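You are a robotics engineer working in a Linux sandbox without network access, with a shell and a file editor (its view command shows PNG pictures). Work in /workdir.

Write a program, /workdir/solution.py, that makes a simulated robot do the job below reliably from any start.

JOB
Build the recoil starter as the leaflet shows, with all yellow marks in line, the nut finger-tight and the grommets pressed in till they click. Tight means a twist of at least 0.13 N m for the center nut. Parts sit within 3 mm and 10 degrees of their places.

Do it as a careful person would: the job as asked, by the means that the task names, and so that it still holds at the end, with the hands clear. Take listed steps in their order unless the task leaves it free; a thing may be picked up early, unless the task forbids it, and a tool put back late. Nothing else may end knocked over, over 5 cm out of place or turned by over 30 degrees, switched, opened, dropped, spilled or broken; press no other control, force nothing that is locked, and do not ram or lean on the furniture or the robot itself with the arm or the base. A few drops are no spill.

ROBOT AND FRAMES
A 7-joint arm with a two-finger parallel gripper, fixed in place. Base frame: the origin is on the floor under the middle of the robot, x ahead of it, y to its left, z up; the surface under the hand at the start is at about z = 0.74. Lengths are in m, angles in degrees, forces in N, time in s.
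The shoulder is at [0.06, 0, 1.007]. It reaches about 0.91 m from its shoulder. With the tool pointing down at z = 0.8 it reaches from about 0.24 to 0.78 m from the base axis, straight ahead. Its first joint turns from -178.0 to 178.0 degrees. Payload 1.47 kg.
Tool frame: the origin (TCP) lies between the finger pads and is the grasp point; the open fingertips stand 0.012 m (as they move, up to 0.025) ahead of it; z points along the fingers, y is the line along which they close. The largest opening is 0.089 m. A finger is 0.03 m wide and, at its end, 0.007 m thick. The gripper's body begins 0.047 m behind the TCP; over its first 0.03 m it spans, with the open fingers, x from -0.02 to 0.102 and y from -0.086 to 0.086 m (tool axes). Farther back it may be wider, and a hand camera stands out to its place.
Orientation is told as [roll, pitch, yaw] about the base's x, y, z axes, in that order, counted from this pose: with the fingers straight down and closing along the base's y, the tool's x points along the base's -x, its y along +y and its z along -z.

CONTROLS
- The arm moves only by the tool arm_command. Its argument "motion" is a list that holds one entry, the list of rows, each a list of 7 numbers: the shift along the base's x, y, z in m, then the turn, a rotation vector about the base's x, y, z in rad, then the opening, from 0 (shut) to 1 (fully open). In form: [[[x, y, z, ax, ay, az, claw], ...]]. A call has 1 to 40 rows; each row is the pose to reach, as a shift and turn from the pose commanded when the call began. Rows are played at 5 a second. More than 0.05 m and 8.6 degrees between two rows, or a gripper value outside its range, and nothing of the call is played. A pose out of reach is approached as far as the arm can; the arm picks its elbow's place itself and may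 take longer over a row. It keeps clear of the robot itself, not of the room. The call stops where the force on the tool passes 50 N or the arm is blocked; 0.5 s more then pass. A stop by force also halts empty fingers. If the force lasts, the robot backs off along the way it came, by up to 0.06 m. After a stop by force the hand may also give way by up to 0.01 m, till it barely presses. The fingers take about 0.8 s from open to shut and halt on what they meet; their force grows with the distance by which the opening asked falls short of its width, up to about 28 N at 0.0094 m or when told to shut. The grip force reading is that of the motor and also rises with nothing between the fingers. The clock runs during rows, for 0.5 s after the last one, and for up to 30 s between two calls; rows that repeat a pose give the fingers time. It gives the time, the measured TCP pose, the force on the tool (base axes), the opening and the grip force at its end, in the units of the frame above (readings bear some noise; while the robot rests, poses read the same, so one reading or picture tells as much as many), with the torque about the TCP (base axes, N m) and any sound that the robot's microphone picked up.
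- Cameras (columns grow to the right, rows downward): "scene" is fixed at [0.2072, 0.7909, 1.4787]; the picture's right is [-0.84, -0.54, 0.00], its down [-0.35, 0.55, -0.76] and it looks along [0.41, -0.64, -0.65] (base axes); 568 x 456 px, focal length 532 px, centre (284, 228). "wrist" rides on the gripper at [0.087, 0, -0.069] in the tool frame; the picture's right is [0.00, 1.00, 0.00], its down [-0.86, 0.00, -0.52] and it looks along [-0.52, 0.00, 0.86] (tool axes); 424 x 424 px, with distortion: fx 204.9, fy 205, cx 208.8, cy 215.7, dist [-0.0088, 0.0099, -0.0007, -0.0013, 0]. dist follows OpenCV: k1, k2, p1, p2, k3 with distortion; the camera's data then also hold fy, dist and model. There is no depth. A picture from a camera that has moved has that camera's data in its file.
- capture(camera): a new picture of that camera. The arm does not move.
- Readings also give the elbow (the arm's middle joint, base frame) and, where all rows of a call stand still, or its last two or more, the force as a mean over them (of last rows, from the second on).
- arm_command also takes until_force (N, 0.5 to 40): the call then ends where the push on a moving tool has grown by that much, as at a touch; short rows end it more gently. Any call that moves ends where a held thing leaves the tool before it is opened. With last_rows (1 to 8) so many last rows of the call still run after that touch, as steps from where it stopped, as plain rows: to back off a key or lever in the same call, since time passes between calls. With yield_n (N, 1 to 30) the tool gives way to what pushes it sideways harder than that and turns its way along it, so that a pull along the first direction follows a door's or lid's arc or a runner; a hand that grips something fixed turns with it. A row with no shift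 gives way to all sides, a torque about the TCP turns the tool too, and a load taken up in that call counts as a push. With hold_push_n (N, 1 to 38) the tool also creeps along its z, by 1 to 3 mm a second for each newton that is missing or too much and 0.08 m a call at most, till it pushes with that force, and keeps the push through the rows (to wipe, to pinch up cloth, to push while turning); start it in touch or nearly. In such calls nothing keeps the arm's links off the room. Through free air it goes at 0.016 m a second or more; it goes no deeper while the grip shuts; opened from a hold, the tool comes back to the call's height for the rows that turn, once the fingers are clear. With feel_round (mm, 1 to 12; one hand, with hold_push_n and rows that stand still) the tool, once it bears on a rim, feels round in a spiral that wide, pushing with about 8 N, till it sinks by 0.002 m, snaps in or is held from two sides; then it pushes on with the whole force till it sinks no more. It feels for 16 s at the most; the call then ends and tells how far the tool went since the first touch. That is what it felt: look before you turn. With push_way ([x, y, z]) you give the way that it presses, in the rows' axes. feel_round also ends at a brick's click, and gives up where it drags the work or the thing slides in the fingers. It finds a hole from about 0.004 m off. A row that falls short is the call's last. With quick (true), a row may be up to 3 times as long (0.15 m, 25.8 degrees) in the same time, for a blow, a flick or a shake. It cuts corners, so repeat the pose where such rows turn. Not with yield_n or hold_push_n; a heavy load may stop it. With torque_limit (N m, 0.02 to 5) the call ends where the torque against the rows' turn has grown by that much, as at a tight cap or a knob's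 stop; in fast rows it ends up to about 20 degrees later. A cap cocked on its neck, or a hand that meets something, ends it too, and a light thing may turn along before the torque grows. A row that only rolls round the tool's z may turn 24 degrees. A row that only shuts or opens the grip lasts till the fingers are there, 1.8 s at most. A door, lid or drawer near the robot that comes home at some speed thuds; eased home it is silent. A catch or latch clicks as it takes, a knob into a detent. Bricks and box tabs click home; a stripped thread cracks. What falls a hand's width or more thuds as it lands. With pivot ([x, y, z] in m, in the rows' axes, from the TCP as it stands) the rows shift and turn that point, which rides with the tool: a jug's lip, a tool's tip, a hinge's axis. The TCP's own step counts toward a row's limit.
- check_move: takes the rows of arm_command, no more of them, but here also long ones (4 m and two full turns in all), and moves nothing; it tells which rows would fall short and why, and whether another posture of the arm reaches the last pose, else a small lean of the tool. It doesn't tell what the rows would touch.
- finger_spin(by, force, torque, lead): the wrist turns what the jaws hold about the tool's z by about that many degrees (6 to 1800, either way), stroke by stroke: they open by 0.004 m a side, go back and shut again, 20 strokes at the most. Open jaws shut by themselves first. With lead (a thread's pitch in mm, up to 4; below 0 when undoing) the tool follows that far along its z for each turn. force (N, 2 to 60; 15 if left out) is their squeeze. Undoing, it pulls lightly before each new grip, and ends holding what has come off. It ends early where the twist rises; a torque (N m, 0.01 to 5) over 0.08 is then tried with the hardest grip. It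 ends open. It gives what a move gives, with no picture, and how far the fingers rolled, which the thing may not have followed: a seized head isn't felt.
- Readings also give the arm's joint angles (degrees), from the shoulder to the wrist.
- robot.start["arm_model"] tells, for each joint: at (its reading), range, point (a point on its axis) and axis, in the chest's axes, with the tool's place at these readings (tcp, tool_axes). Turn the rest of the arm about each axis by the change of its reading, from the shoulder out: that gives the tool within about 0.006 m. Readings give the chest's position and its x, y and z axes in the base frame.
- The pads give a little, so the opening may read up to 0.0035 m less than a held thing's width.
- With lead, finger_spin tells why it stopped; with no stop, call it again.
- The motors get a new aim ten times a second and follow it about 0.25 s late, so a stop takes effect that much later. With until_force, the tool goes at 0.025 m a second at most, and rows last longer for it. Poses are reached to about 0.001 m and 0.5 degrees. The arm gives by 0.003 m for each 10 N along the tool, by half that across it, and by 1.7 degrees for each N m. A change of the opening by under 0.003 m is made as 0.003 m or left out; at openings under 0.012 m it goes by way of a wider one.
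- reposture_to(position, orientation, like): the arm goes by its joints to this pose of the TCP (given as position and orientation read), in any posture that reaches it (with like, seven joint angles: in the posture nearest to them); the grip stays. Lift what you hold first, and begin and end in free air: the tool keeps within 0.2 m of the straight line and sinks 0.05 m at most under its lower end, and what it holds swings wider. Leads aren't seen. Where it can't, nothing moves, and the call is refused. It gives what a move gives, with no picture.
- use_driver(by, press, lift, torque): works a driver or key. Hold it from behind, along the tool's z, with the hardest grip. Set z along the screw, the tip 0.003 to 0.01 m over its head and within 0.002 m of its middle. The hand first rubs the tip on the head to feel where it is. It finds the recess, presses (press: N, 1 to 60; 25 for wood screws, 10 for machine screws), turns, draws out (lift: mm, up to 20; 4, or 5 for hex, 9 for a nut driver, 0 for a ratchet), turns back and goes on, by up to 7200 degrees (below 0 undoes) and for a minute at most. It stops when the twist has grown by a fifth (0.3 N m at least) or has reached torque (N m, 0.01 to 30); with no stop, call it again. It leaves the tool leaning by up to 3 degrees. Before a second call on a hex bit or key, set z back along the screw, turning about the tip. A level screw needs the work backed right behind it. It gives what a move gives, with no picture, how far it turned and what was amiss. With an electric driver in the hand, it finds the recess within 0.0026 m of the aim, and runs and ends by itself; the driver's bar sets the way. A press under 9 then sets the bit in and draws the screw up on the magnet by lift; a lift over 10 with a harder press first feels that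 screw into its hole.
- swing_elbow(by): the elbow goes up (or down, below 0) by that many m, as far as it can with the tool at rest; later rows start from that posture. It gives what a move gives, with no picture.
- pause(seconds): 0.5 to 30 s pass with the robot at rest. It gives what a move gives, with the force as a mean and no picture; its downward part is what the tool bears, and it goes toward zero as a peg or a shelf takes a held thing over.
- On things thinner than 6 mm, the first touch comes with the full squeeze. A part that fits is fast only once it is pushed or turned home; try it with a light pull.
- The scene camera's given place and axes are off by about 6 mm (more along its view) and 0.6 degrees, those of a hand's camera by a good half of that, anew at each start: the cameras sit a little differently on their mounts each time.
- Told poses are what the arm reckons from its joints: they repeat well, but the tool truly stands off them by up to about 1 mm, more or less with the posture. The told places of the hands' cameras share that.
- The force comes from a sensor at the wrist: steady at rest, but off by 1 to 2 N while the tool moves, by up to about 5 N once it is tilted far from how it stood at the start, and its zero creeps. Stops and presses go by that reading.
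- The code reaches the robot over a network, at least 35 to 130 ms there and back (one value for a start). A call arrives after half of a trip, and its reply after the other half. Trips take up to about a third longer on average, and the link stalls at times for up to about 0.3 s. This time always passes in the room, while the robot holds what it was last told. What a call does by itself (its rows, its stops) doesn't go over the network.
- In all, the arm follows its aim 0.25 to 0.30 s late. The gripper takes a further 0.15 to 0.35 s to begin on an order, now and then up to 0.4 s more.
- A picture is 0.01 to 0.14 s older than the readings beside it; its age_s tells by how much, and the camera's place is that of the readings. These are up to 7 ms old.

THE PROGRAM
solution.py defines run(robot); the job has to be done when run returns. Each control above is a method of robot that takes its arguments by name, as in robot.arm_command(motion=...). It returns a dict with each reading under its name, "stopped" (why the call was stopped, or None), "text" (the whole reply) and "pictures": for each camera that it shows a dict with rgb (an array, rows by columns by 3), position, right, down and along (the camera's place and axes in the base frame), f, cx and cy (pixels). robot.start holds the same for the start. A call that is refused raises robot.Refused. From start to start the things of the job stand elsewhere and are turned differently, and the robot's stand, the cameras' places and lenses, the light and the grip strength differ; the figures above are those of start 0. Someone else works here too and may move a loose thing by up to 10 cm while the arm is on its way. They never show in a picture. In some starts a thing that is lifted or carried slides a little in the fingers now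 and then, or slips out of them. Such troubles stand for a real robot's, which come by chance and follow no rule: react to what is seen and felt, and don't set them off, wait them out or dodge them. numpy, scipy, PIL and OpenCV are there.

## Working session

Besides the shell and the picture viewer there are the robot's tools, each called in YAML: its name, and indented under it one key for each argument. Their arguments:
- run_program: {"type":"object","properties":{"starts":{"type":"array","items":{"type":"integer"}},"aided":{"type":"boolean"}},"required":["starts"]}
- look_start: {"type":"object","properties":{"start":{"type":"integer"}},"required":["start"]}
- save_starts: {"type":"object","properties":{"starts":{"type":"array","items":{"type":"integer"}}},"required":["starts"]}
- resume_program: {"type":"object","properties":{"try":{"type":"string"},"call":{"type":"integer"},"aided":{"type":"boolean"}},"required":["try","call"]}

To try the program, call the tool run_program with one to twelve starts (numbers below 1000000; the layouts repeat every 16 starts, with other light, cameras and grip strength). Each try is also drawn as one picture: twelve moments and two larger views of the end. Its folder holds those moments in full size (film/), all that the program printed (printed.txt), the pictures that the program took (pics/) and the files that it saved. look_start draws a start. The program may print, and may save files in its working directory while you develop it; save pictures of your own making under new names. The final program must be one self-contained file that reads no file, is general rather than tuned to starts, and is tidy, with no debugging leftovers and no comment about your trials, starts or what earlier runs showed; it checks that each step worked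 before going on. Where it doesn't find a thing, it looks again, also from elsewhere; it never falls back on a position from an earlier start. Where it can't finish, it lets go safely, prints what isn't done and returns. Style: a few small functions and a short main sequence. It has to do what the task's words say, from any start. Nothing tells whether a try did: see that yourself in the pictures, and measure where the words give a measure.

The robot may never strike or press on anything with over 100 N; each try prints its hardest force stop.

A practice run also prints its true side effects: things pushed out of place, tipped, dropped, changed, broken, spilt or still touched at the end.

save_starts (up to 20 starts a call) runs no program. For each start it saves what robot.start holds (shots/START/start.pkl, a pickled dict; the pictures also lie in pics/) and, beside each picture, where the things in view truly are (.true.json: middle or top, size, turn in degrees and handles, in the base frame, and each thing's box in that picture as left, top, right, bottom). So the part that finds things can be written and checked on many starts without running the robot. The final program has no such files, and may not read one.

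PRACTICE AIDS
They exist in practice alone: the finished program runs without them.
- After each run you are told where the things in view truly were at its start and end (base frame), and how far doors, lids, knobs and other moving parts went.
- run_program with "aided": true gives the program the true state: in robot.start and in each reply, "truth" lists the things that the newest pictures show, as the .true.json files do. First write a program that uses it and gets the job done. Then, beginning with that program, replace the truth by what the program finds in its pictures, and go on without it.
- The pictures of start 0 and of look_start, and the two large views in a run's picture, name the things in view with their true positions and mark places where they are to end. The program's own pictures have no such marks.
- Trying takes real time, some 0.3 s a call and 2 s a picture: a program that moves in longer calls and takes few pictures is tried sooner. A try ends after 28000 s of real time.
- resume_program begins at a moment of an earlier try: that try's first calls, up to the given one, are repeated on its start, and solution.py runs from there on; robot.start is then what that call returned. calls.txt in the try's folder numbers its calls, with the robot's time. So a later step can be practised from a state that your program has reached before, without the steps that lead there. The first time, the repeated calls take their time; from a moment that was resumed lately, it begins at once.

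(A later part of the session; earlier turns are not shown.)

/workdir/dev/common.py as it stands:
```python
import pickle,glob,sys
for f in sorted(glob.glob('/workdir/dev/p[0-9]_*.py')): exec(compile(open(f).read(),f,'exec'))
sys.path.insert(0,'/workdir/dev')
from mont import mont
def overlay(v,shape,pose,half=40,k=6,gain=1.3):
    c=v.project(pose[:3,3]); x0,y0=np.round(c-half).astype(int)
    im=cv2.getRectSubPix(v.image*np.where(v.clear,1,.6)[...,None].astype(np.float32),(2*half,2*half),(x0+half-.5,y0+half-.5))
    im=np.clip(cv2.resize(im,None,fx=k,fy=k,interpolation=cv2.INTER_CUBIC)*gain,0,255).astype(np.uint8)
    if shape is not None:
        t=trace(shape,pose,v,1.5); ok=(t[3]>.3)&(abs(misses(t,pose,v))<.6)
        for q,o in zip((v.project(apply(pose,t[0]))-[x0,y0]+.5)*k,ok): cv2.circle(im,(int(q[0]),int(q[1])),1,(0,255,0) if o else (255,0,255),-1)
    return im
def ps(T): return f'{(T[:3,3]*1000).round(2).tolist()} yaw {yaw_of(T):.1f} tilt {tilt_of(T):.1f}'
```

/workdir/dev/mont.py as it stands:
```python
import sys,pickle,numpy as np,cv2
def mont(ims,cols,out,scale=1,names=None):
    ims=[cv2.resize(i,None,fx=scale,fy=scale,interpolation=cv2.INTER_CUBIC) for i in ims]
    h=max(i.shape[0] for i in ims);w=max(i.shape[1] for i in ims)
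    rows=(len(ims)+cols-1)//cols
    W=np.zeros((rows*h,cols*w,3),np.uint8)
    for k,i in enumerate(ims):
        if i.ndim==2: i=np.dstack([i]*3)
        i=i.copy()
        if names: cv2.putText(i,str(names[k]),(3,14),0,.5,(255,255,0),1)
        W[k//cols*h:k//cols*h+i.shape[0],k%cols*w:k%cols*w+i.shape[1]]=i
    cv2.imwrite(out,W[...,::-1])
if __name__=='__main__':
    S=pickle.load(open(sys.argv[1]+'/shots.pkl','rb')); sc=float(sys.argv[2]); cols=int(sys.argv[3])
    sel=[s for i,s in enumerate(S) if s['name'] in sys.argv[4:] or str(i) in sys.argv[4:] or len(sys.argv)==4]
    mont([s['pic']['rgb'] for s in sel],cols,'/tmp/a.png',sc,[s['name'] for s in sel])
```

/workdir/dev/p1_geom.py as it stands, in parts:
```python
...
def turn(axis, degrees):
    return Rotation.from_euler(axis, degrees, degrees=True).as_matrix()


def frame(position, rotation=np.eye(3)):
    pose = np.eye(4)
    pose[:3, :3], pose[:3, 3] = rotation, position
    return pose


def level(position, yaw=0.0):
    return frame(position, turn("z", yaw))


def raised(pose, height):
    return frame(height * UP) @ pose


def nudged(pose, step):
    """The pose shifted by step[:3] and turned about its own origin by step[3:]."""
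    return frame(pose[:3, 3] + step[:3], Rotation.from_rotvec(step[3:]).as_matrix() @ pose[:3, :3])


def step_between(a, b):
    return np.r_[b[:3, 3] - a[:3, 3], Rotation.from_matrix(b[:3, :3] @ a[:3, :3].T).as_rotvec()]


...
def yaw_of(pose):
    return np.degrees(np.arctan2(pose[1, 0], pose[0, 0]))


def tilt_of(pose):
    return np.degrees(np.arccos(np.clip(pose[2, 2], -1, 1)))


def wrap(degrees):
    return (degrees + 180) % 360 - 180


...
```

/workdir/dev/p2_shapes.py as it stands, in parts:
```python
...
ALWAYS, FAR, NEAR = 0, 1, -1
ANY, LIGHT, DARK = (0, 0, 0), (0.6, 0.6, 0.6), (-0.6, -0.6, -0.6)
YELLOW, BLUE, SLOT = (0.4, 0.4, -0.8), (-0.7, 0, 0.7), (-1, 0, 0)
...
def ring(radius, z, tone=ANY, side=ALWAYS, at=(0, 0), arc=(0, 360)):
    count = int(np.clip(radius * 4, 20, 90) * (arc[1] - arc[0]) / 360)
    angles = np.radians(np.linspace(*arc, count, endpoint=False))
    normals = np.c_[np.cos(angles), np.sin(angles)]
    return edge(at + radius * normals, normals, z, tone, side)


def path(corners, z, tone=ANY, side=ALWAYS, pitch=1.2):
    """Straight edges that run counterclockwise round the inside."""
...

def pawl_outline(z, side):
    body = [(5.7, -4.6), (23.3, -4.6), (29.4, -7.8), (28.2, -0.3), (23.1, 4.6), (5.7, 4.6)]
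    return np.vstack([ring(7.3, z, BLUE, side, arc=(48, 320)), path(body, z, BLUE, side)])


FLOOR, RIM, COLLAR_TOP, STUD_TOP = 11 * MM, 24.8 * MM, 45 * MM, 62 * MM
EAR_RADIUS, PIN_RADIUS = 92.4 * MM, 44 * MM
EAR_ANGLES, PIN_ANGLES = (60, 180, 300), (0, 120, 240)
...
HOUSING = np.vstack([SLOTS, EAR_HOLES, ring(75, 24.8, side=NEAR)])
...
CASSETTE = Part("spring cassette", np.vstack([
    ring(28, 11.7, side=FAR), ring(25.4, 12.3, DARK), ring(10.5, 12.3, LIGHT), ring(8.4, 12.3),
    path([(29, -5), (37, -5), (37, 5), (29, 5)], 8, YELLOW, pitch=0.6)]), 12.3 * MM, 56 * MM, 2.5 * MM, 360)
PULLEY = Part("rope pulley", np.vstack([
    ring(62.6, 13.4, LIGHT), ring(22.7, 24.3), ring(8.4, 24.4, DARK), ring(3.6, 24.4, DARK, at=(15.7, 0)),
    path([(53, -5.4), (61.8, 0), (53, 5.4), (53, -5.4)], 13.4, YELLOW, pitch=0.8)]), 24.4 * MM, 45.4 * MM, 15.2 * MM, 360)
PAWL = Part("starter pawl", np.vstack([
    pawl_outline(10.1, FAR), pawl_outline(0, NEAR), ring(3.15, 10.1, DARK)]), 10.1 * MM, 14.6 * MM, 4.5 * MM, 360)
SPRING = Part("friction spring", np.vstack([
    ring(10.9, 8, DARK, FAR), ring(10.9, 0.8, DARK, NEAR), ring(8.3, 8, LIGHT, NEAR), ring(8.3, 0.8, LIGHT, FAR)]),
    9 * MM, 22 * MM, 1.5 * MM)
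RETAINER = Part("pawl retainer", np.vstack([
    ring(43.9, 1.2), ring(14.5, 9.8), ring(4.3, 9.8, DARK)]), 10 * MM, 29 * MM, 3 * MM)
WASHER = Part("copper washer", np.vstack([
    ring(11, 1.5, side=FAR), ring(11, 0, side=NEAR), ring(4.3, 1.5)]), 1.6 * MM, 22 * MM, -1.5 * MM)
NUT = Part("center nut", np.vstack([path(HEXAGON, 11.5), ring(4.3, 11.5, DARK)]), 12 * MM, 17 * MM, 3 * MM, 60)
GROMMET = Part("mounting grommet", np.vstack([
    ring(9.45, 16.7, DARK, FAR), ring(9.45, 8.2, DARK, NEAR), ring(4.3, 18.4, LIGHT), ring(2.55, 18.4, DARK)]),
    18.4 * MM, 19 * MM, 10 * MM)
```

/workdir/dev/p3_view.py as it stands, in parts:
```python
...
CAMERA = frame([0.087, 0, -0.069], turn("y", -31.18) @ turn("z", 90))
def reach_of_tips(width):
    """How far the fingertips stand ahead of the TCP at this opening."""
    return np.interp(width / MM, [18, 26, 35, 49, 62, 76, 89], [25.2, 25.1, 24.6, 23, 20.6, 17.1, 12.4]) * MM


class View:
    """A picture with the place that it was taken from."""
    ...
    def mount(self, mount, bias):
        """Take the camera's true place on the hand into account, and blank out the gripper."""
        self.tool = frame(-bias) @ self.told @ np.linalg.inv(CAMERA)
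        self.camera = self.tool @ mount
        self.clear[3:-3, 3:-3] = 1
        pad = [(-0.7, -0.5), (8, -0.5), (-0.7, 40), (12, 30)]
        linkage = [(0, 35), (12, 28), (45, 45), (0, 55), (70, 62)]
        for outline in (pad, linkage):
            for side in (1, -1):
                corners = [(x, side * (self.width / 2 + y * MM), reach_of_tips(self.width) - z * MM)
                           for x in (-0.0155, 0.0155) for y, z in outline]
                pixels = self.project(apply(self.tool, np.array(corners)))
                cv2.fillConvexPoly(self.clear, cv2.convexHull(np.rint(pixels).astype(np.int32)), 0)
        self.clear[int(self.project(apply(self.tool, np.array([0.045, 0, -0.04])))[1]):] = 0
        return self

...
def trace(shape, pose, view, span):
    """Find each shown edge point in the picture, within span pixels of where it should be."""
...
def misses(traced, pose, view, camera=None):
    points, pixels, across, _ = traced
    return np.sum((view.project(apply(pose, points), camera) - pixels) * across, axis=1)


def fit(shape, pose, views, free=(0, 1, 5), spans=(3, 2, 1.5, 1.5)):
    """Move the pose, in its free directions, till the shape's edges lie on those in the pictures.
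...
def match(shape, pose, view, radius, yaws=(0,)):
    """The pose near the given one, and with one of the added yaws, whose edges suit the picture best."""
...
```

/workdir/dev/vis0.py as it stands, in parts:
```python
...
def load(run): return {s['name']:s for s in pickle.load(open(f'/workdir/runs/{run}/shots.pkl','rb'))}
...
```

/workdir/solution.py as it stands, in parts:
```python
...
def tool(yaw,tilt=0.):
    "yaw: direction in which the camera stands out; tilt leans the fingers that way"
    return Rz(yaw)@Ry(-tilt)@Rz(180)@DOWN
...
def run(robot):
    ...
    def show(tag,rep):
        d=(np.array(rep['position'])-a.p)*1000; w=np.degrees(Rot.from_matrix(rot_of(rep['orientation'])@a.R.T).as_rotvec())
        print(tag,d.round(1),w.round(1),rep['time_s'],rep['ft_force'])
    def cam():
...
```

View /tmp/a.png

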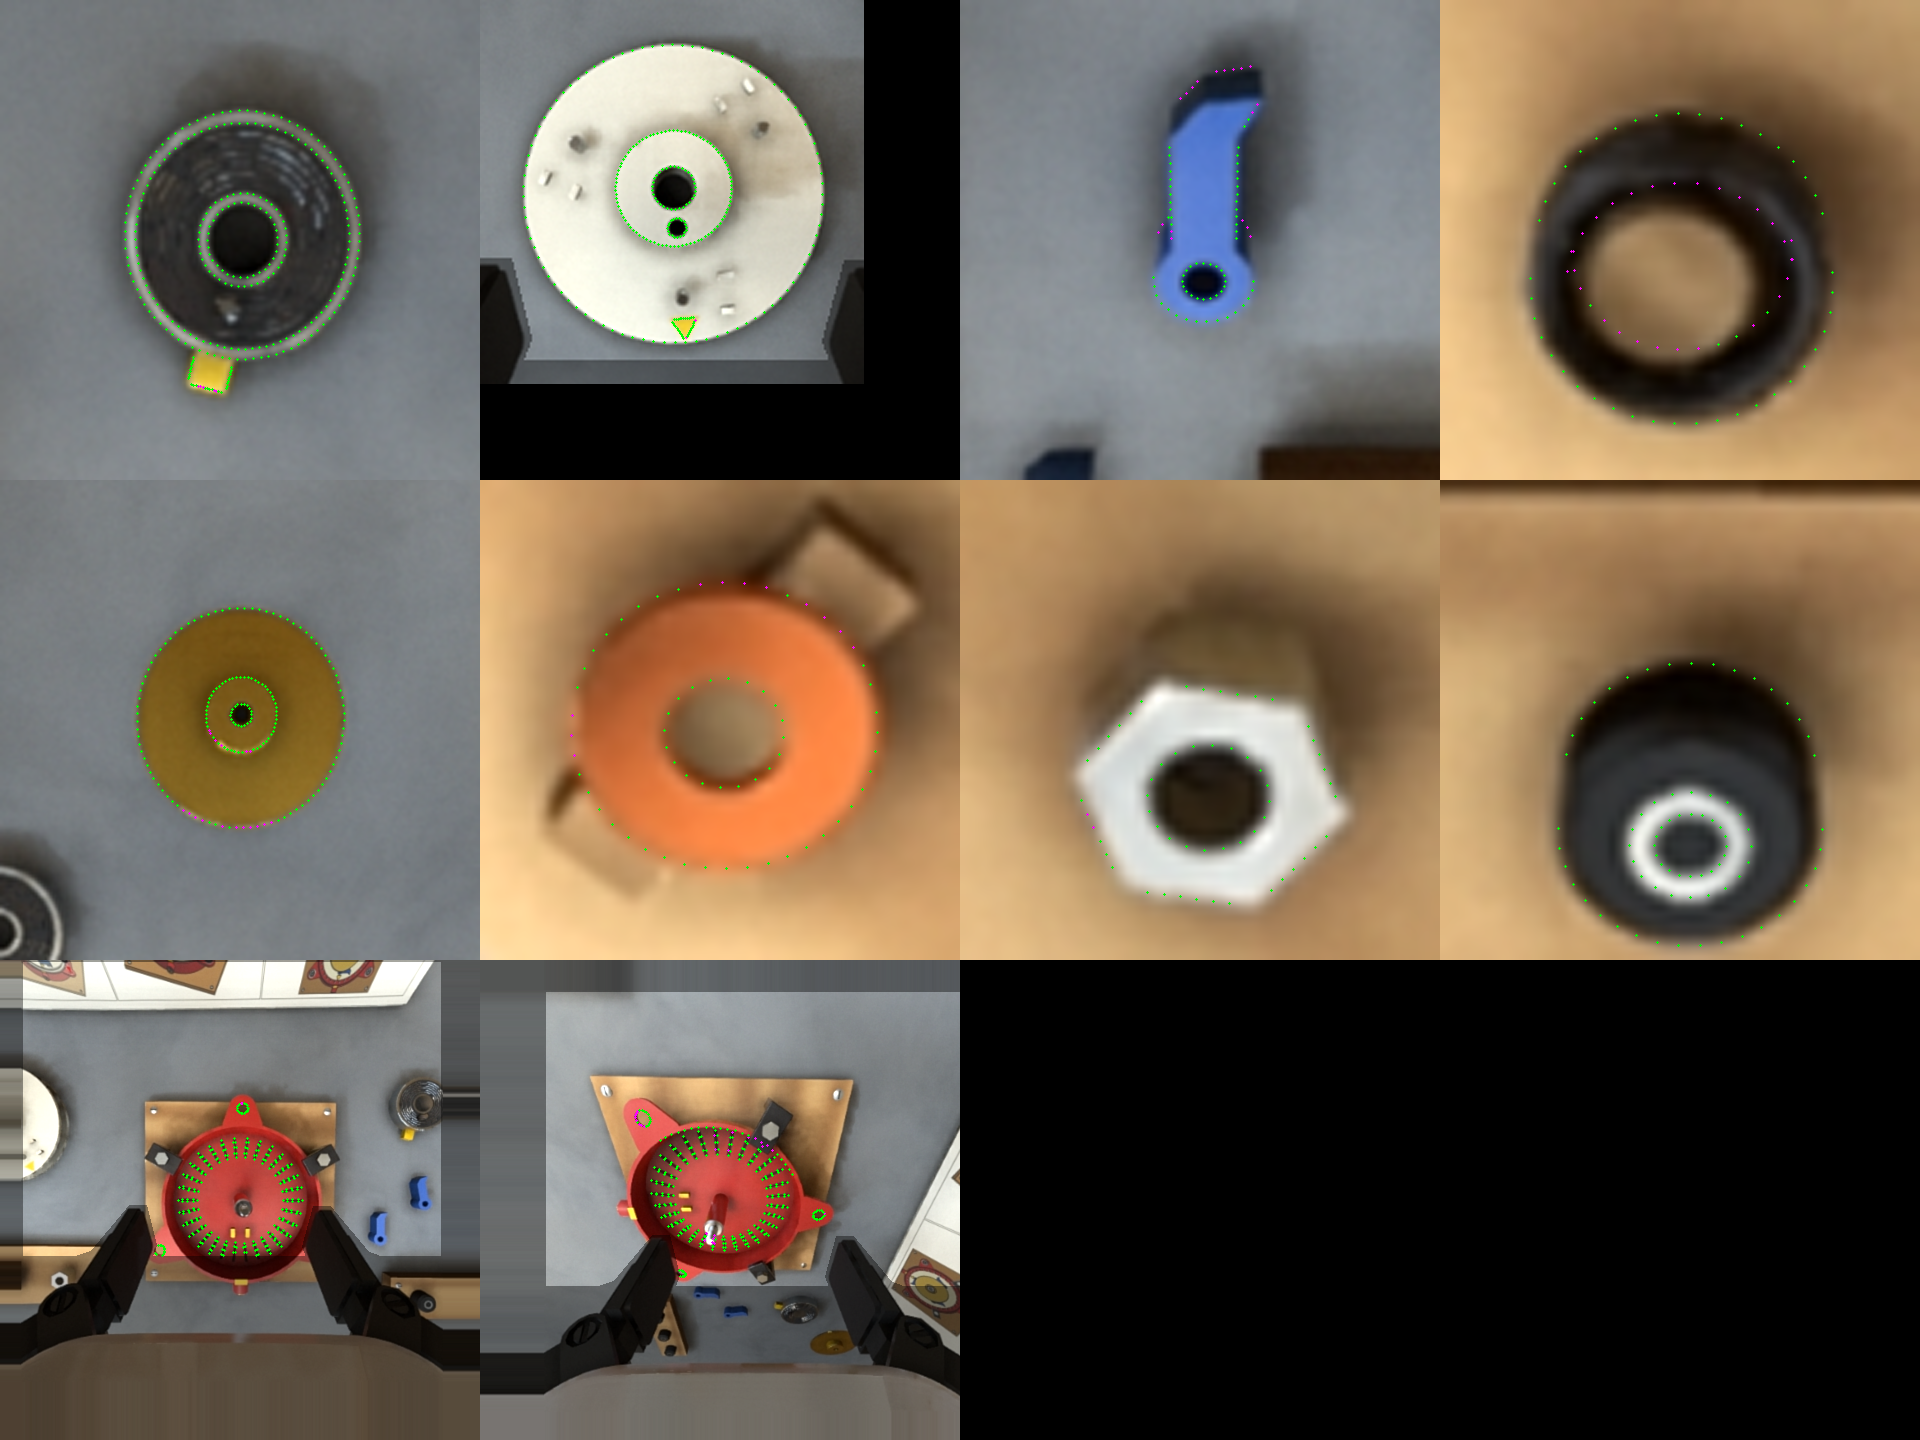

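```bash
cd /workdir; python3 - <<'EOF'
s=open('dev/p3_view.py').read()
s=s.replace("np.array([0.045, 0, -0.04])","np.array([0.026, 0, -0.044])")
open('dev/p3_view.py','w').write(s)
s=open('dev/p2_shapes.py').read()
s=s.replace('''def pawl_outline(z, side):
    body = [(5.7, -4.6), (23.3, -4.6), (29.4, -7.8), (28.2, -0.3), (23.1, 4.6), (5.7, 4.6)]
    return np.vstack([ring(7.3, z, BLUE, side, arc=(48, 320)), path(body, z, BLUE, side)])


''','')
s=s.replace("    pawl_outline(10.1, FAR), pawl_outline(0, NEAR), ring(3.15, 10.1, DARK)]),","""    path([(5.7, -4.6), (23.3, -4.6), (29.4, -7.8), (28.2, -0.3), (23.1, 4.6), (5.7, 4.6)], 10.1, BLUE),
    ring(7.3, 10.1, BLUE, arc=(48, 320)), ring(3.15, 10.1, DARK)]),""")
s=s.replace(", ring(8.3, 8, LIGHT, NEAR), ring(8.3, 0.8, LIGHT, FAR)]),\n    9","]), 9")
s=s.replace("(37, -5), (37, 5)","(37.5, -5), (37.5, 5)")
open('dev/p2_shapes.py','w').write(s)
EOF
cat > dev/p4_hand.py <<'EOF'
# ---------------------------------------------------------------- the arm

SHOULDER = np.array([0.06, 0, 1.007])
DOWN = np.diag([-1.0, 1.0, -1.0])
WIDEST = 0.0888
LOOKING_DOWN = 31


def pointing(yaw, tilt=0.0):
    """The tool's axes with the camera standing out toward yaw and the fingers leaning that way."""
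    return turn("z", yaw) @ turn("y", -tilt) @ turn("x", 180)


def bearing(position):
    return np.degrees(np.arctan2(position[1] - SHOULDER[1], position[0] - SHOULDER[0]))


def reachable(pose, stretch=0.638):
    axis = pose[:3, 2]
    wrist = pose[:3, 3] - 0.247 * axis - SHOULDER
    aside = np.linalg.norm(np.cross(wrist, axis)) - 0.076
    return np.hypot(wrist @ axis, aside) < stretch and abs(wrap(yaw_of(pose) - bearing(pose[:3, 3]))) < 155


def between(a, b, step):
    """Poses from a to b, with the wrist turning the way that keeps it off its stop."""
    yaws = [bearing(p[:3, 3]) + wrap(yaw_of(p) - bearing(p[:3, 3])) for p in (a, b)]
    leans = [turn("z", -yaw) @ p[:3, :3] for yaw, p in zip(yaws, (a, b))]
    lean = Rotation.from_matrix(leans[1] @ leans[0].T).as_rotvec()
    shift, swing = b[:3, 3] - a[:3, 3], yaws[1] - yaws[0]
    count = max(1, np.linalg.norm(shift) / step, np.hypot(swing, np.degrees(np.linalg.norm(lean))) / 7.5)
    return [frame(a[:3, 3] + k * shift,
                  turn("z", yaws[0] + k * swing) @ Rotation.from_rotvec(k * lean).as_matrix() @ leans[0])
            for k in np.linspace(0, 1, int(np.ceil(count)) + 1)[1:]]


class Hand:
    """Moves the tool to poses in the base frame and takes pictures from it."""

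    def __init__(self, robot):
        self.robot, self.claw = robot, 1.0
        self.mount, self.bias = CAMERA, np.zeros(3)
        self.note(robot.start)
        self.aim = self.pose

    def note(self, reply):
        self.reply, self.width = reply, reply["grip_width"]
        self.pose = frame(reply["position"], turn("xyz", reply["orientation"]) @ DOWN)
        return reply

    def play(self, poses, **options):
        """Pass through the poses. Tells whether the last one was reached."""
        rows = [[*map(float, step_between(self.aim, pose)), self.claw] for pose in poses]
        reply = self.note(self.robot.arm_command(motion=[rows], **options))
        error = step_between(poses[-1], self.pose)
        arrived = not reply["stopped"] and np.linalg.norm(error[:3]) < 2.5 * MM and np.linalg.norm(error[3:]) < 0.03
        self.aim = nudged(poses[-1], 0.25 * error) if arrived and "hold_push_n" not in options else self.pose
        return arrived

    def move(self, *goals, step=0.035, **options):
        poses = [self.aim]
        for goal in goals:
            poses += between(poses[-1], goal, step)
        poses = poses[1:] + [poses[-1]] * 2
        while poses:
            turns = np.cumsum([np.linalg.norm(step_between(a, b)[3:]) for a, b in zip([self.aim] + poses, poses)])
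            count = min(40, int(np.sum(turns < 2.9)))
            if not self.play(poses[:count], **options):
                return False
            poses = poses[count:]
        return True

    def travel(self, goal, height, step=0.035):
        """Go up to the height, across, and down to the goal."""
        over = [raised(p, height - p[2, 3]) for p in (self.aim, goal) if p[2, 3] < height - MM]
        return self.move(*over, goal, step=step)

    def open_to(self, width):
        self.claw = float(np.clip(width / WIDEST, 0, 1))
        self.play([self.aim] * 3)

    def reposture(self, pose):
        """Go to the pose with the elbow up and the wrist in the middle of its range."""
        side = bearing(pose[:3, 3])
        angles = Rotation.from_matrix(pose[:3, :3] @ DOWN).as_euler("xyz", degrees=True)
        self.note(self.robot.reposture_to(position=pose[:3, 3].tolist(), orientation=angles.tolist(),
                                          like=[side, 0, 0, 100, 0, 70, wrap(side - yaw_of(pose))]))
        self.aim = self.pose

    def look(self):
        picture = self.robot.capture(camera="wrist")["pictures"]["wrist"]
        return View(picture, self.width).mount(self.mount, self.bias)


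def viewpoint(target, distance, yaw, tilt):
    """The tool's pose from which the camera has the target in its middle."""
    camera = frame([0, 0, 0], pointing(yaw, tilt)) @ CAMERA
    return frame(target - distance * camera[:3, 2] - camera[:3, 3], pointing(yaw, tilt))


EOF
cat > dev/v1.py <<'EOF'
def ps(T): return f'{(T[:3,3]*1000).round(1).tolist()} y{yaw_of(T):.1f} t{tilt_of(T):.1f}'
def calibrate(hand, housing):
    target, side = housing[:3, 3] + 0.025 * UP, bearing(housing[:3, 3])
    views, offsets = [], []
    for yaw, tilt, distance in [(0, 31, .24), (0, 55, .2), (-45, 20, .19), (-100, 0, .18), (0, 0, .18), (100, 0, .18), (45, 20, .19)]:
        hand.move(viewpoint(target, distance, side + yaw, tilt))
        views.append(hand.look())
        offsets.append(views[-1].tool[:3, 3] - hand.pose[:3, 3])
    hand.bias = np.mean(offsets, axis=0)
    traces = []
    for view in views:
        view.mount(CAMERA, hand.bias)
        pose, share = fit(HOUSING, match(HOUSING, housing, view, 0.008), [view], (0, 1, 2, 5))
        traces.append(trace(HOUSING, pose, view, 1.5)); print(round(share,2),end=' ')
    def solution(x):
        return CAMERA @ nudged(np.eye(4), x[:6]), nudged(housing, np.r_[x[6:9], 0, 0, x[9]])
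    def errors(x):
        mount, pose = solution(x)
        return np.concatenate([misses(t, pose, v, v.tool @ mount) * t[3] for t, v in zip(traces, views)])
    r = least_squares(errors, np.zeros(10), loss="cauchy", f_scale=0.4, x_scale=MM)
    hand.mount, housing = solution(r.x)
    print('cal', (r.x[:6]*1000).round(2), (hand.bias*1000).round(2), np.median(abs(r.fun)).round(2), ps(housing))
    return housing

def grip_pose(part, pose, yaw, tilt):
    axes = pointing(yaw, tilt)
    lead = min(1, tilt / 12) * 11 * MM * np.cos(np.radians(tilt))
    tips = pose[:3, 3] + turn("z", yaw) @ [lead, 0, part.tips + 15 * MM * np.sin(np.radians(tilt))]
    return frame(tips - reach_of_tips(part.width) * axes[:, 2], axes)

def truth(robot, part, near):
    th=[t for t in robot.capture(camera='scene')['truth']['things'] if t['name']==part.name] if 0 else [t for t in TRUTH if t['name']==part.name]
    t=th[near]
    yaw=t['yaw']+(90 if part is PAWL else -90); p=np.array([*t['centre'][:2],t['foot_top_z'][0]])
    off={CASSETTE.name:-.0045,PAWL.name:-.011}.get(part.name,0)
    return level(p+turn('z',yaw)@[off,0,0],yaw)

def pick(hand, part, guess):
    top = guess[:3, 3] + part.height * UP
    side = bearing(top)
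    tilt = next(t for t in range(31, 60, 2) if reachable(viewpoint(top, .17, side, t)))
    hand.travel(viewpoint(top, .17, side, tilt), SAFE)
    v1 = hand.look()
    pose, q = fit(part.shape, match(part.shape, guess, v1, .006, np.arange(-6, 7, 3) if part.period else (0,)), [v1], (0, 1, 5) if part.period else (0, 1))
    yaw = side
    if part is CASSETTE: yaw = yaw_of(pose) + 180
    if part is PAWL: yaw = yaw_of(pose)
    if part is WASHER: yaw = 0
    if part is NUT: yaw = side + (yaw_of(pose) - side + 30) % 60 - 30
    tilt = next(t for t in range(0, 60) if all(reachable(raised(grip_pose(part, pose, yaw, t), h)) for h in (0, .1)))
    hand.claw = (part.width + 12 * MM) / WIDEST
    hand.travel(raised(grip_pose(part, pose, yaw, tilt), .025), SAFE - .03)
    v2 = hand.look()
    p2, q2 = fit(part.shape, pose, [v1, v2], (0, 1, 2, 5) if part.period else (0, 1, 2))
    print(part.name, 'top', ps(pose), round(q, 2), 'both', ps(p2), round(q2, 2), 'tilt', tilt)
    pose = p2
    ok = hand.move(grip_pose(part, pose, yaw, tilt), step=.005, until_force=5)
    hand.open_to(max(0, part.width - 12 * MM))
    v = hand.look()
    p3, q3 = fit(part.shape, pose, [v], (0, 1, 5) if part.period else (0, 1))
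    held = np.linalg.inv(v.tool) @ p3
    print('   grasp', ok, hand.width, hand.reply['grip_force'], hand.reply['ft_force'], ps(p3), round(q3, 2), 'held', (held[:3, 3] * 1000).round(2))
    return held

def place(hand, part, held, goal, entry):
    if not part.period or part is NUT:
        goal = level(goal[:3, 3], yaw_of(hand.pose @ held) - yaw_of(hand.pose) + bearing(goal[:3, 3]))
    hand.move(raised(hand.aim, .015), step=.005)
    hand.travel(raised(goal, entry + .005) @ np.linalg.inv(held), SAFE, step=.025)
    v = hand.look()
    p, q = fit(part.shape, v.tool @ held, [v], (0, 1, 5) if part.period else (0, 1))
    p6, q6 = fit(part.shape, v.tool @ held, [v], range(6) if part.period else range(5))
    print('   hover', hand.width, 'slide', (step_between(v.tool @ held, p) * 1000).round(1), round(q, 2), (step_between(v.tool @ held, p6) * 1000).round(1), round(q6, 2), hand.reply['stopped'])
    def state(tag):
        d = (hand.pose @ held)[:3, 3] - goal[:3, 3]
        print('   ', tag, (d * 1000).round(1), hand.reply['ft_force'], hand.width, [l for l in hand.reply['text'].split('\n')[8:] if not l.startswith(('chest', 'joints allow', 'elbow'))]); return d[2]
    state('above')
    hand.move(raised(goal, -.003) @ np.linalg.inv(held), step=.003, until_force=5)
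    h = state('down')
    if h > .0025 or part is GROMMET:
        hand.play([hand.aim] * 5, hold_push_n=25 if part is GROMMET else 8, feel_round=3, push_way=[0, 0, -1])
        h = state('felt')
    hand.look()
    if part is NUT:
        for i in range(3):
            hand.note(hand.robot.finger_spin(by=1800, force=15, torque=.2, lead=1.25)); hand.aim = hand.pose; state('spin')
            if 'tight' in hand.reply['text'] or 'twist' in hand.reply['text']: break
    hand.open_to(part.width + 8 * MM)
    hand.move(raised(hand.aim, .03), step=.01)
    v = hand.look()
    p, q = fit(part.shape, raised(goal, h), [v], (0, 1, 2, 5) if part.period else (0, 1, 2))
    print('   placed', ps(p), round(q, 2), 'goal', ps(goal))
    return p

SAFE = .868
def run(robot):
    global TRUTH
    TRUTH = robot.start['truth']; TRUTH = TRUTH['things'] if isinstance(TRUTH, dict) else TRUTH
    hand = Hand(robot)
    hand.reposture(viewpoint(np.array([.62, .0, .74]), .33, 0, 31)); hand.look()
    hand.move(viewpoint(np.array([.6, .38, .74]), .33, 10, 31)); hand.look()
    housing = calibrate(hand, level([.64, .2, .751], 180))
    at = lambda z, r=0, a=0, yaw=0: housing @ level([0, 0, z], a) @ level([r, 0, 0], yaw)
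    def step(part, n, goal, entry):
        return place(hand, part, pick(hand, part, truth(robot, part, n)), goal, entry)
    step(CASSETTE, 0, at(0), STUD_TOP)
    p = step(PULLEY, 0, at(.012), STUD_TOP - .012)
    hand.travel(viewpoint(p[:3, 3], .19, 19, 31), SAFE); v = hand.look()
    p, q = fit(PULLEY.shape, p, [v], (0, 1, 2, 5)); print('pulley', ps(p), q)
    for n, a in enumerate(PIN_ANGLES):
        step(PAWL, n, p @ level([0, 0, .0134], a) @ level([PIN_RADIUS, 0, 0], 90), .009)
    step(SPRING, 0, at(.0365), STUD_TOP - .0365)
    step(RETAINER, 0, at(.045), STUD_TOP - .045)
    step(WASHER, 0, at(.055), STUD_TOP - .055)
    step(NUT, 0, at(.060), STUD_TOP - .060)
    for n, a in enumerate(EAR_ANGLES):
        step(GROMMET, n, at(RIM - .0082, EAR_RADIUS, a), .0082)
    hand.travel(viewpoint(p[:3, 3], .22, 19, 31), SAFE); hand.look()
    hand.move(viewpoint(p[:3, 3], .22, 19, 65)); hand.look()
EOF
cat > dev/rec.py <<'EOF'


import pickle as _pickle, traceback as _tb
class _Rec:
    def __init__(s, robot):
        s._r = robot; s.start = robot.start; s.Refused = robot.Refused; s.log = [('start', {}, dict(robot.start))]
    def __getattr__(s, name):
        def call(**kw):
            rep = getattr(s._r, name)(**kw); s.log.append((name, kw, dict(rep))); return rep
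        return call
_run = run
def run(robot):
    r = _Rec(robot); globals()['_REC'] = r
    try: _run(r)
    finally: _pickle.dump(r.log, open('log.pkl', 'wb'))
EOF
cat dev/p[0-9]_*.py dev/v1.py dev/rec.py > solution.py; python3 -c "import solution"
```

```text
(no output)
```

run_program:
  starts: [0]
  aided: true

```text
start 0: the program ran to its end; ended at 509 s after 211 calls; force stops 0; side effects: none; picture: runs/006_start0/film.png
truly, at the start (base frame, m): spring cassette middle [0.74, 0.005, 0.75], turned -104.0 degrees; rope pulley middle [0.721, 0.455, 0.752], turned -55.0 degrees; starter pawl middle [0.539, 0.072, 0.745], turned -95.0 degrees; starter pawl middle [0.609, 0.044, 0.745], turned -89.0 degrees; starter pawl middle [0.648, -0.002, 0.745], turned -78.0 degrees; friction spring middle [0.557, 0.5, 0.752], turned -97.0 degrees; pawl retainer middle [0.826, -0.108, 0.745], turned -121.0 degrees; copper washer middle [0.555, 0.445, 0.757], turned -90.0 degrees; center nut middle [0.555, 0.39, 0.754], turned -90.0 degrees; mounting grommet middle [0.535, 0.005, 0.755], turned -90.0 degrees; mounting grommet middle [0.535, -0.045, 0.755], turned -90.0 degrees; mounting grommet middle [0.535, -0.095, 0.755], turned -90.0 degrees
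truly, at the end (base frame, m): rope pulley middle [0.641, 0.2, 0.775], turned -87.0 degrees; starter pawl middle [0.598, 0.187, 0.782], turned -176.0 degrees; starter pawl middle [0.674, 0.17, 0.782], turned -57.0 degrees; starter pawl middle [0.65, 0.244, 0.782], turned 64.0 degrees; pawl retainer middle [0.64, 0.2, 0.795], turned -93.0 degrees; copper washer middle [0.64, 0.2, 0.801], turned -69.0 degrees; center nut middle [0.64, 0.2, 0.808], turned -148.0 degrees; mounting grommet middle [0.594, 0.12, 0.777], turned -78.0 degrees; mounting grommet middle [0.732, 0.2, 0.777], turned -68.0 degrees; mounting grommet middle [0.594, 0.279, 0.777], turned -50.0 degrees; leaflet middle [0.947, 0.232, 0.873], turned -89.0 degrees
 on the row's line, as far along as the tool got"]
    felt [-0.2  0.2  0.6] [0.2, 0.0, 0.3] 0.0189 ['joint angles: [13.0, 25.6, -0.5, 112.1, 0.8, 40.2, -0.8]', 'the tool went since the first touch: [-0.0014, -0.0003, -0.0012]', 'heard: snap', 'stopped in row 5: it sank and bears again, or is held from two sides; the commanded pose is now the measured one']
   placed [595.4, 120.5, 769.5] y-168.0 t0.0 1.0 goal [594.9, 120.1, 767.9] y-168.0 t0.0
mounting grommet top [536.0, -45.1, 746.0] y-180.0 t0.0 1.0 both [535.9, -45.2, 746.7] y-180.0 t0.0 1.0 tilt 0
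   grasp True 0.0179 26.1 [0.1, 0.0, -0.1] [535.3, -45.2, 746.7] y-180.0 t0.0 0.84 held [-0.82  0.25 34.99]
   hover 0.0179 slide [-0. -0.  0.  0.  0.  0.] 0.8 [ 0.7  0.5  0.8 16.3  2.3  0.1] 0.84 None
    above [ 0.2  0.2 12.8] [-0.1, 0.2, 0.0] 0.0179 ['joint angles: [14.5, 59.3, 4.4, 51.6, -4.1, 69.0, 1.9]']
    down [0.4 0.2 8.2] [-0.7, -0.5, 0.5] 0.0179 ["stopped in row 5: the force on the tool changed by as much as was asked; the commanded pose now lies on the row's line, as far along as the tool got"]
    felt [-0.8 -0.8  0.9] [0.1, -0.1, 0.7] 0.0189 ['joint angles: [14.5, 59.9, 4.3, 52.4, -4.0, 67.7, 2.0]', 'the tool went since the first touch: [-0.0012, -0.0008, -0.0072]', 'heard: snap', 'stopped in row 5: it sank and bears again, or is held from two sides; the commanded pose is now the measured one']
   placed [732.4, 200.0, 768.6] y-158.1 t0.0 0.97 goal [733.1, 200.7, 767.9] y-158.1 t0.0
mounting grommet top [535.8, -95.0, 746.0] y-180.0 t0.0 1.0 both [535.8, -95.1, 746.8] y-180.0 t0.0 1.0 tilt 0
   grasp True 0.0179 27.7 [-0.1, 0.1, -0.1] [535.2, -94.9, 746.8] y-180.0 t0.0 0.83 held [-0.34  0.23 35.21]
   hover 0.0184 slide [ 0. -0.  0.  0.  0.  0.] 0.97 [  1.7   0.7   1.5   3.4 -22.8   0. ] 1.0 None
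    above [ 0.2  0.1 12.5] [-0.1, 0.1, -0.1] 0.0184 ['joint angles: [17.2, 35.9, 12.7, 93.4, -9.2, 51.7, 5.5]']
    down [0.7 0.  7.1] [-0.4, 0.1, 0.4] 0.0184 ["stopped in row 5: the force on the tool changed by as much as was asked; the commanded pose now lies on the row's line, as far along as the tool got"]
    felt [ 0.5 -0.1  0.5] [0.9, 0.3, 0.6] 0.0184 ['joint angles: [16.5, 35.6, 12.8, 96.8, -9.0, 46.6, 5.0]', 'the tool went since the first touch: [-0.0009, -0.0009, -0.0013]', 'heard: snap', 'stopped in row 5: it sank and bears again, or is held from two sides; the commanded pose is now the measured one']
   placed [594.9, 280.0, 769.4] y-141.0 t0.0 1.0 goal [594.2, 280.1, 767.9] y-141.0 t0.0
```

```bash
cd /workdir; cut -c1-330 runs/006*/printed.txt | head -60
```

```text
0.98 0.96 0.98 0.96 0.93 0.97 0.98 cal [-4.700e-01  2.450e+00  1.000e-02 -2.280e+00  1.470e+00 -1.179e+01] [-0.07  0.91 -0.04] 0.26 [640.7, 200.3, 751.3] y-179.8 t0.0
spring cassette top [746.2, 4.0, 740.0] y166.2 t0.0 0.97 both [746.2, 4.0, 740.1] y166.1 t0.0 0.94 tilt 0
   grasp True 0.0559 28.2 [0.3, 0.0, 0.4] [746.1, 4.5, 740.1] y166.3 t0.0 0.8 held [ 0.03  0.26 24.56]
   hover 0.0559 slide [-0.   0.   0.   0.   0.   5.9] 0.81 [0.4 0.1 0.4 3.8 0.8 7.4] 0.82 None
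    above [ 0.1 -0.5 67.2] [-0.1, 0.1, -0.7] 0.0559 ['joint angles: [48.9, 42.1, -39.7, 87.8, 29.4, 60.9, 1.7]']
    down [ 0.1 -0.1 -0.4] [-0.6, 0.2, 0.4] 0.0559 ['joint angles: [46.6, 47.6, -35.6, 89.5, 32.4, 53.5, 0.0]', "stopped in row 26: the force on the tool changed by as much as was asked; the commanded pose now lies on the row's line, as far along as the tool got"]
   placed [641.2, 200.6, 751.2] y-178.3 t0.0 0.71 goal [640.7, 200.3, 751.3] y-179.8 t0.0
rope pulley top [721.1, 456.0, 740.0] y-144.7 t0.0 1.0 both [721.0, 455.7, 740.7] y-144.8 t0.0 0.96 tilt 24
   grasp True 0.0449 28.2 [0.4, 0.5, -0.3] [720.9, 455.8, 740.7] y-144.7 t0.0 0.94 held [-17.9    0.3   38.77]
   hover 0.0449 slide [ 1.  -0.   0.  -0.  -0.  40.9] 0.43 [-0.5  0.1 -2.8  2.  -1.9 42.4] 0.92 None
    above [-0.1 -0.1 55.3] [-0.3, 0.2, -1.9] 0.0449 ['joint angles: [63.8, 31.4, -45.2, 113.4, 28.9, 23.5, 2.9]']
    down [0.5 0.5 3.2] [-0.9, 0.2, 0.2] 0.0449 ["stopped in row 20: the force on the tool changed by as much as was asked; the commanded pose now lies on the row's line, as far along as the tool got"]
    felt [0.  0.2 2.5] [0.1, 0.4, -0.8] 0.0449 ['joint angles: [58.3, 36.2, -37.4, 114.4, 32.2, 15.5, 1.6]', 'the tool went since the first touch: [-0.001, 0.0003, -0.0005]', 'stopped in row 5: it sank and bears again, or is held from two sides; the commanded pose is now the measured one']
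   placed [640.0, 200.9, 763.6] y-176.9 t0.0 0.89 goal [640.7, 200.3, 763.3] y-179.8 t0.0
pulley [640.4, 200.7, 764.0] y-177.0 t0.0 0.908
starter pawl top [528.1, 74.5, 740.0] y-5.5 t0.0 0.96 both [528.1, 74.5, 740.6] y-5.7 t0.0 0.93 tilt 0
   grasp True 0.014 27.1 [-0.2, 0.0, 0.0] [528.2, 74.7, 740.6] y-6.2 t0.0 0.58 held [ 0.08  0.15 29.56]
   hover 0.014 slide [-0.   0.   0.   0.   0.   6.6] 0.63 [-1.   2.7 -2.3 41.1 87.8  8.4] 0.72 None
    above [-0.5 -0.4 14.2] [-0.1, 0.0, -0.1] 0.014 ['joint angles: [67.2, 46.4, -58.4, 100.0, 45.0, 60.2, 78.8]']
    down [0.6 0.  0.3] [0.0, -0.1, 0.6] 0.014 ["stopped in row 7: the force on the tool changed by as much as was asked; the commanded pose now lies on the row's line, as far along as the tool got"]
   placed [597.2, 199.9, 775.6] y-86.1 t0.0 0.83 goal [596.5, 198.4, 777.4] y-87.0 t0.0
starter pawl top [598.6, 45.0, 740.0] y0.8 t0.0 0.99 both [598.6, 44.9, 740.7] y0.8 t0.0 0.96 tilt 0
   grasp True 0.014 26.1 [-0.1, 0.0, 0.3] [598.7, 45.1, 740.7] y0.1 t0.0 0.61 held [ 0.51  0.11 30.28]
   hover 0.014 slide [ 0.  -0.   0.   0.  -0.  -2.1] 0.61 [-1.5 -0.6 -1.7 19.4 28.1 -2. ] 0.72 None
    above [-0.1 -0.2 14.3] [-0.2, 0.2, 0.0] 0.014 ['joint angles: [40.1, 44.2, -33.3, 85.0, 25.6, 58.8, -33.1]']
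    down [1.2 0.3 0.1] [-0.6, 0.6, 3.9] 0.014 ['joint angles: [39.6, 45.3, -32.4, 85.3, 26.2, 57.1, -33.4]']
   placed [664.8, 164.0, 776.3] y32.1 t0.0 0.74 goal [664.4, 163.8, 777.4] y33.0 t0.0
starter pawl top [638.4, -3.1, 740.0] y12.1 t0.0 1.0 both [638.2, -3.0, 741.1] y12.0 t0.0 0.87 tilt 0
   grasp True 0.014 26.2 [0.1, 0.1, 0.3] [638.3, -3.1, 741.1] y11.7 t0.0 0.62 held [-0.53  0.19 30.09]
   hover 0.014 slide [-0.   0.   0.   0.   0.   2.1] 0.79 [  1.8   0.2  -1.6  66.2 -40.   18.6] 0.8 None
    above [-0.5  0.1 13.4] [0.1, 0.3, 0.1] 0.014 ['joint angles: [28.6, 43.4, -9.5, 79.3, 7.7, 57.9, -136.1]']
    down [-0.3 -0.1  0.5] [0.3, 0.1, 0.5] 0.014 ["stopped in row 7: the force on the tool changed by as much as was asked; the commanded pose now lies on the row's line, as far along as the tool got"]
   placed [661.3, 239.4, 775.9] y153.4 t0.0 0.78 goal [660.4, 239.9, 777.4] y153.0 t0.0
friction spring top [557.6, 500.7, 748.0] y173.0 t0.0 1.0 both [557.5, 500.8, 748.4] y173.0 t0.0 0.99 tilt 1
   grasp True 0.0221 28.3 [0.0, 0.2, 0.3] [557.0, 499.4, 748.4] y173.0 t0.0 0.56 held [-2.02  0.55 27.78]
   hover 0.0221 slide [-0.1  0.3  0.   0.   0.   0. ] 0.75 [  0.4   0.    0.1 -54.4 -55.9   0.6] 0.81 None
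    above [-0.  -0.2 30.1] [-0.2, 0.2, 0.0] 0.0221 ['joint angles: [46.7, 40.0, -36.1, 88.9, 26.4, 58.7, -15.6]']
    down [-0.   0.1  0.1] [-0.2, 0.1, 0.5] 0.0221 ['joint angles: [45.8, 42.3, -34.3, 90.0, 27.6, 55.2, -16.3]', "stopped in row 14: the force on the tool changed by as much as was asked; the commanded pose now lies on the row's line, as far along as the tool got"]
   placed [640.5, 200.8, 787.4] y146.9 t0.0 0.81 goal [640.7, 200.3, 787.8] y146.9 t0.0
pawl retainer top [826.7, -107.1, 740.0] y149.0 t0.0 0.83 both [826.5, -107.1, 740.6] y149.0 t0.0 0.84 tilt 17
   grasp True 0.0281 28.0 [0.0, 0.0, 0.2] [826.0, -107.7, 740.6] y149.0 t0.0 0.86 held [-12.64   0.25  29.33]
   hover 0.0281 slide [ 0.1 -0.1  0.   0.   0.   0. ] 0.7 [ 0.3  0.1  0.7  8.9 -7.6 -0. ] 0.68 None
    above [-0.3  0.1 21.9] [-0.2, 0.2, -0.8] 0.0281 ['joint angles: [50.9, 30.8, -34.8, 107.3, 30.3, 32.7, -19.9]']
    down [ 0.2 -0.2 -3.1] [0.1, 0.4, -0.8] 0.0281 ['joint angles: [50.2, 33.7, -33.6, 107.5, 33.9, 30.3, -22.5]']
   placed [640.8, 200.8, 790.4] y175.9 t0.0 0.81 goal [640.7, 200.3, 796.3] y175.9 t0.0
copper washer top [555.6, 445.4, 756.0] y-180.0 t0.0 0.77 both [555.5, 445.4, 756.7] y-180.0 t0.0 0.73 tilt 0
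   grasp True 0.0221 27.7 [-0.1, 0.4, 0.1] [555.2, 445.8, 756.7] y-180.0 t0.0 0.89 held [-0.83  0.14 23.77]
   hover 0.0221 slide [ 0.  -0.1  0.   0.   0.   0. ] 0.93 [-0.6 -0.2 -0.7 22.5  3.5 -0.2] 0.91 None
    above [-0.1 -0.2 11.6] [0.2, 0.4, 0.2] 0.0221 ['joint angles: [47.8, 41.6, -38.1, 87.9, 28.4, 60.2, -16.5]']
    down [ 0.3 -0.  -2.7] [0.2, 0.1, 0.2] 0.0221 ['joint angles: [47.3, 42.8, -37.3, 88.4, 29.0, 58.6, -16.8]']
   placed [638.4, 199.5, 799.3] y-161.0 t0.0 0.59 goal [640.7, 200.3, 806.3] y-161.0 t0.0
center nut top [555.4, 390.4, 748.0] y-178.0 t0.0 1.0 both [555.4, 390.3, 748.7] y-178.5 t0.0 1.0 tilt 0
   grasp True 0.0173 28.1 [0.2, 0.3, -0.1] [554.8, 390.7, 748.7] y-176.0 t0.0 1.0 held [7.000e-02 1.000e-02 2.813e+01]
   hover 0.0173 slide [ -0.1  -0.3   0.    0.   -0.  -14. ] 1.0 [  0.8   0.    0.8   1.3 -16.9  -8.6] 1.0 None
    above [0.2 0.2 6.7] [0.0, 0.3, -0.2] 0.0173 ['joint angles: [47.5, 41.2, -37.8, 87.5, 27.5, 60.9, -16.1]']
    down [-0.2 -0.  -1.3] [-0.2, 0.1, 0.1] 0.0168 ["stopped in row 5: the force on the tool changed by as much as was asked; the commanded pose now lies on the row's line, as far along as the tool got"]
    spin [-0.2 -0.1 -5.2] [-0.1, 0.3, -0.2] 0.0265 ['joint angles: [45.1, 40.7, -34.3, 88.9, 26.5, 58.3, 174.3]', 'fingers rolled: 1090.0', 'strokes: 7']
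    spin [ 0.2  0.3 -7.8] [0.0, 0.2, 0.0] 0.0265 ['joint angles: [40.5, 39.0, -27.8, 89.5, 21.2, 56.3, 167.9]', 'fingers rolled: 890.0', 'strokes: 6']
    spin [-0.1 -0.  -9.1] [-0.1, -0.1, 0.0] 0.0265 ['joint angles: [16.5, 35.8, 3.0, 90.1, -1.8, 54.0, 17.5]', 'fingers rolled: 182.0', 'strokes: 4', 'stopped: the twist at the wrist rose to the torque asked for']
   placed [638.6, 200.6, 808.0] y127.2 t0.0 0.24 goal [640.7, 200.3, 811.3] y140.9 t0.0
```

```bash
cd /workdir; ls runs/006*/film; awk '{t=$2; d=t-p; p=t; s[$4]+=d; n[$4]++} END{for(k in s) print k,n[k],s[k]}' runs/006*/calls.txt; awk '{t=$2; d=t-p; p=t; if(d>7) print $0,d}' runs/006*/calls.txt; cat > /tmp/t4.py <<'EOF'
exec(open('/workdir/dev/common.py').read())
L=pickle.load(open(glob.glob('/workdir/runs/006*/log.pkl')[0],'rb'))
P=[(i,r['pictures']['wrist']['rgb']) for i,(n,k,r) in enumerate(L) if n=='capture']
P=P[9:]
sel=[2,3,4,5,8,9,10,11,15,16,17,18,33,34,35,36,39,40,41,42,45,46,47,48,51,52,53,54]
mont([P[j][1][190:330,130:290] for j in sel],8,'/tmp/a.png',1.5,[P[j][0] for j in sel])
mont([P[j][1][90:330,90:330] for j in (-2,-1)],2,'/tmp/b.png',3)
EOF
python3 /tmp/t4.py
```

```text
00_0s.png
01_21s.png
02_51s.png
03_70s.png
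04_100s.png
05_121s.png
06_152s.png
07_178s.png
08_210s.png
09_249s.png
10_441s.png
11_509s.png
finger_spin 3 157.5
reposture_to 1 3.6
capture 84 10
arm_command 123 337.6
45 87.1 s arm_command 11.9
154 317.6 s finger_spin 62.7
155 379.0 s finger_spin 61.4
156 412.4 s finger_spin 33.4
171 441.3 s arm_command 8.6
203 500.2 s arm_command 9.6
```

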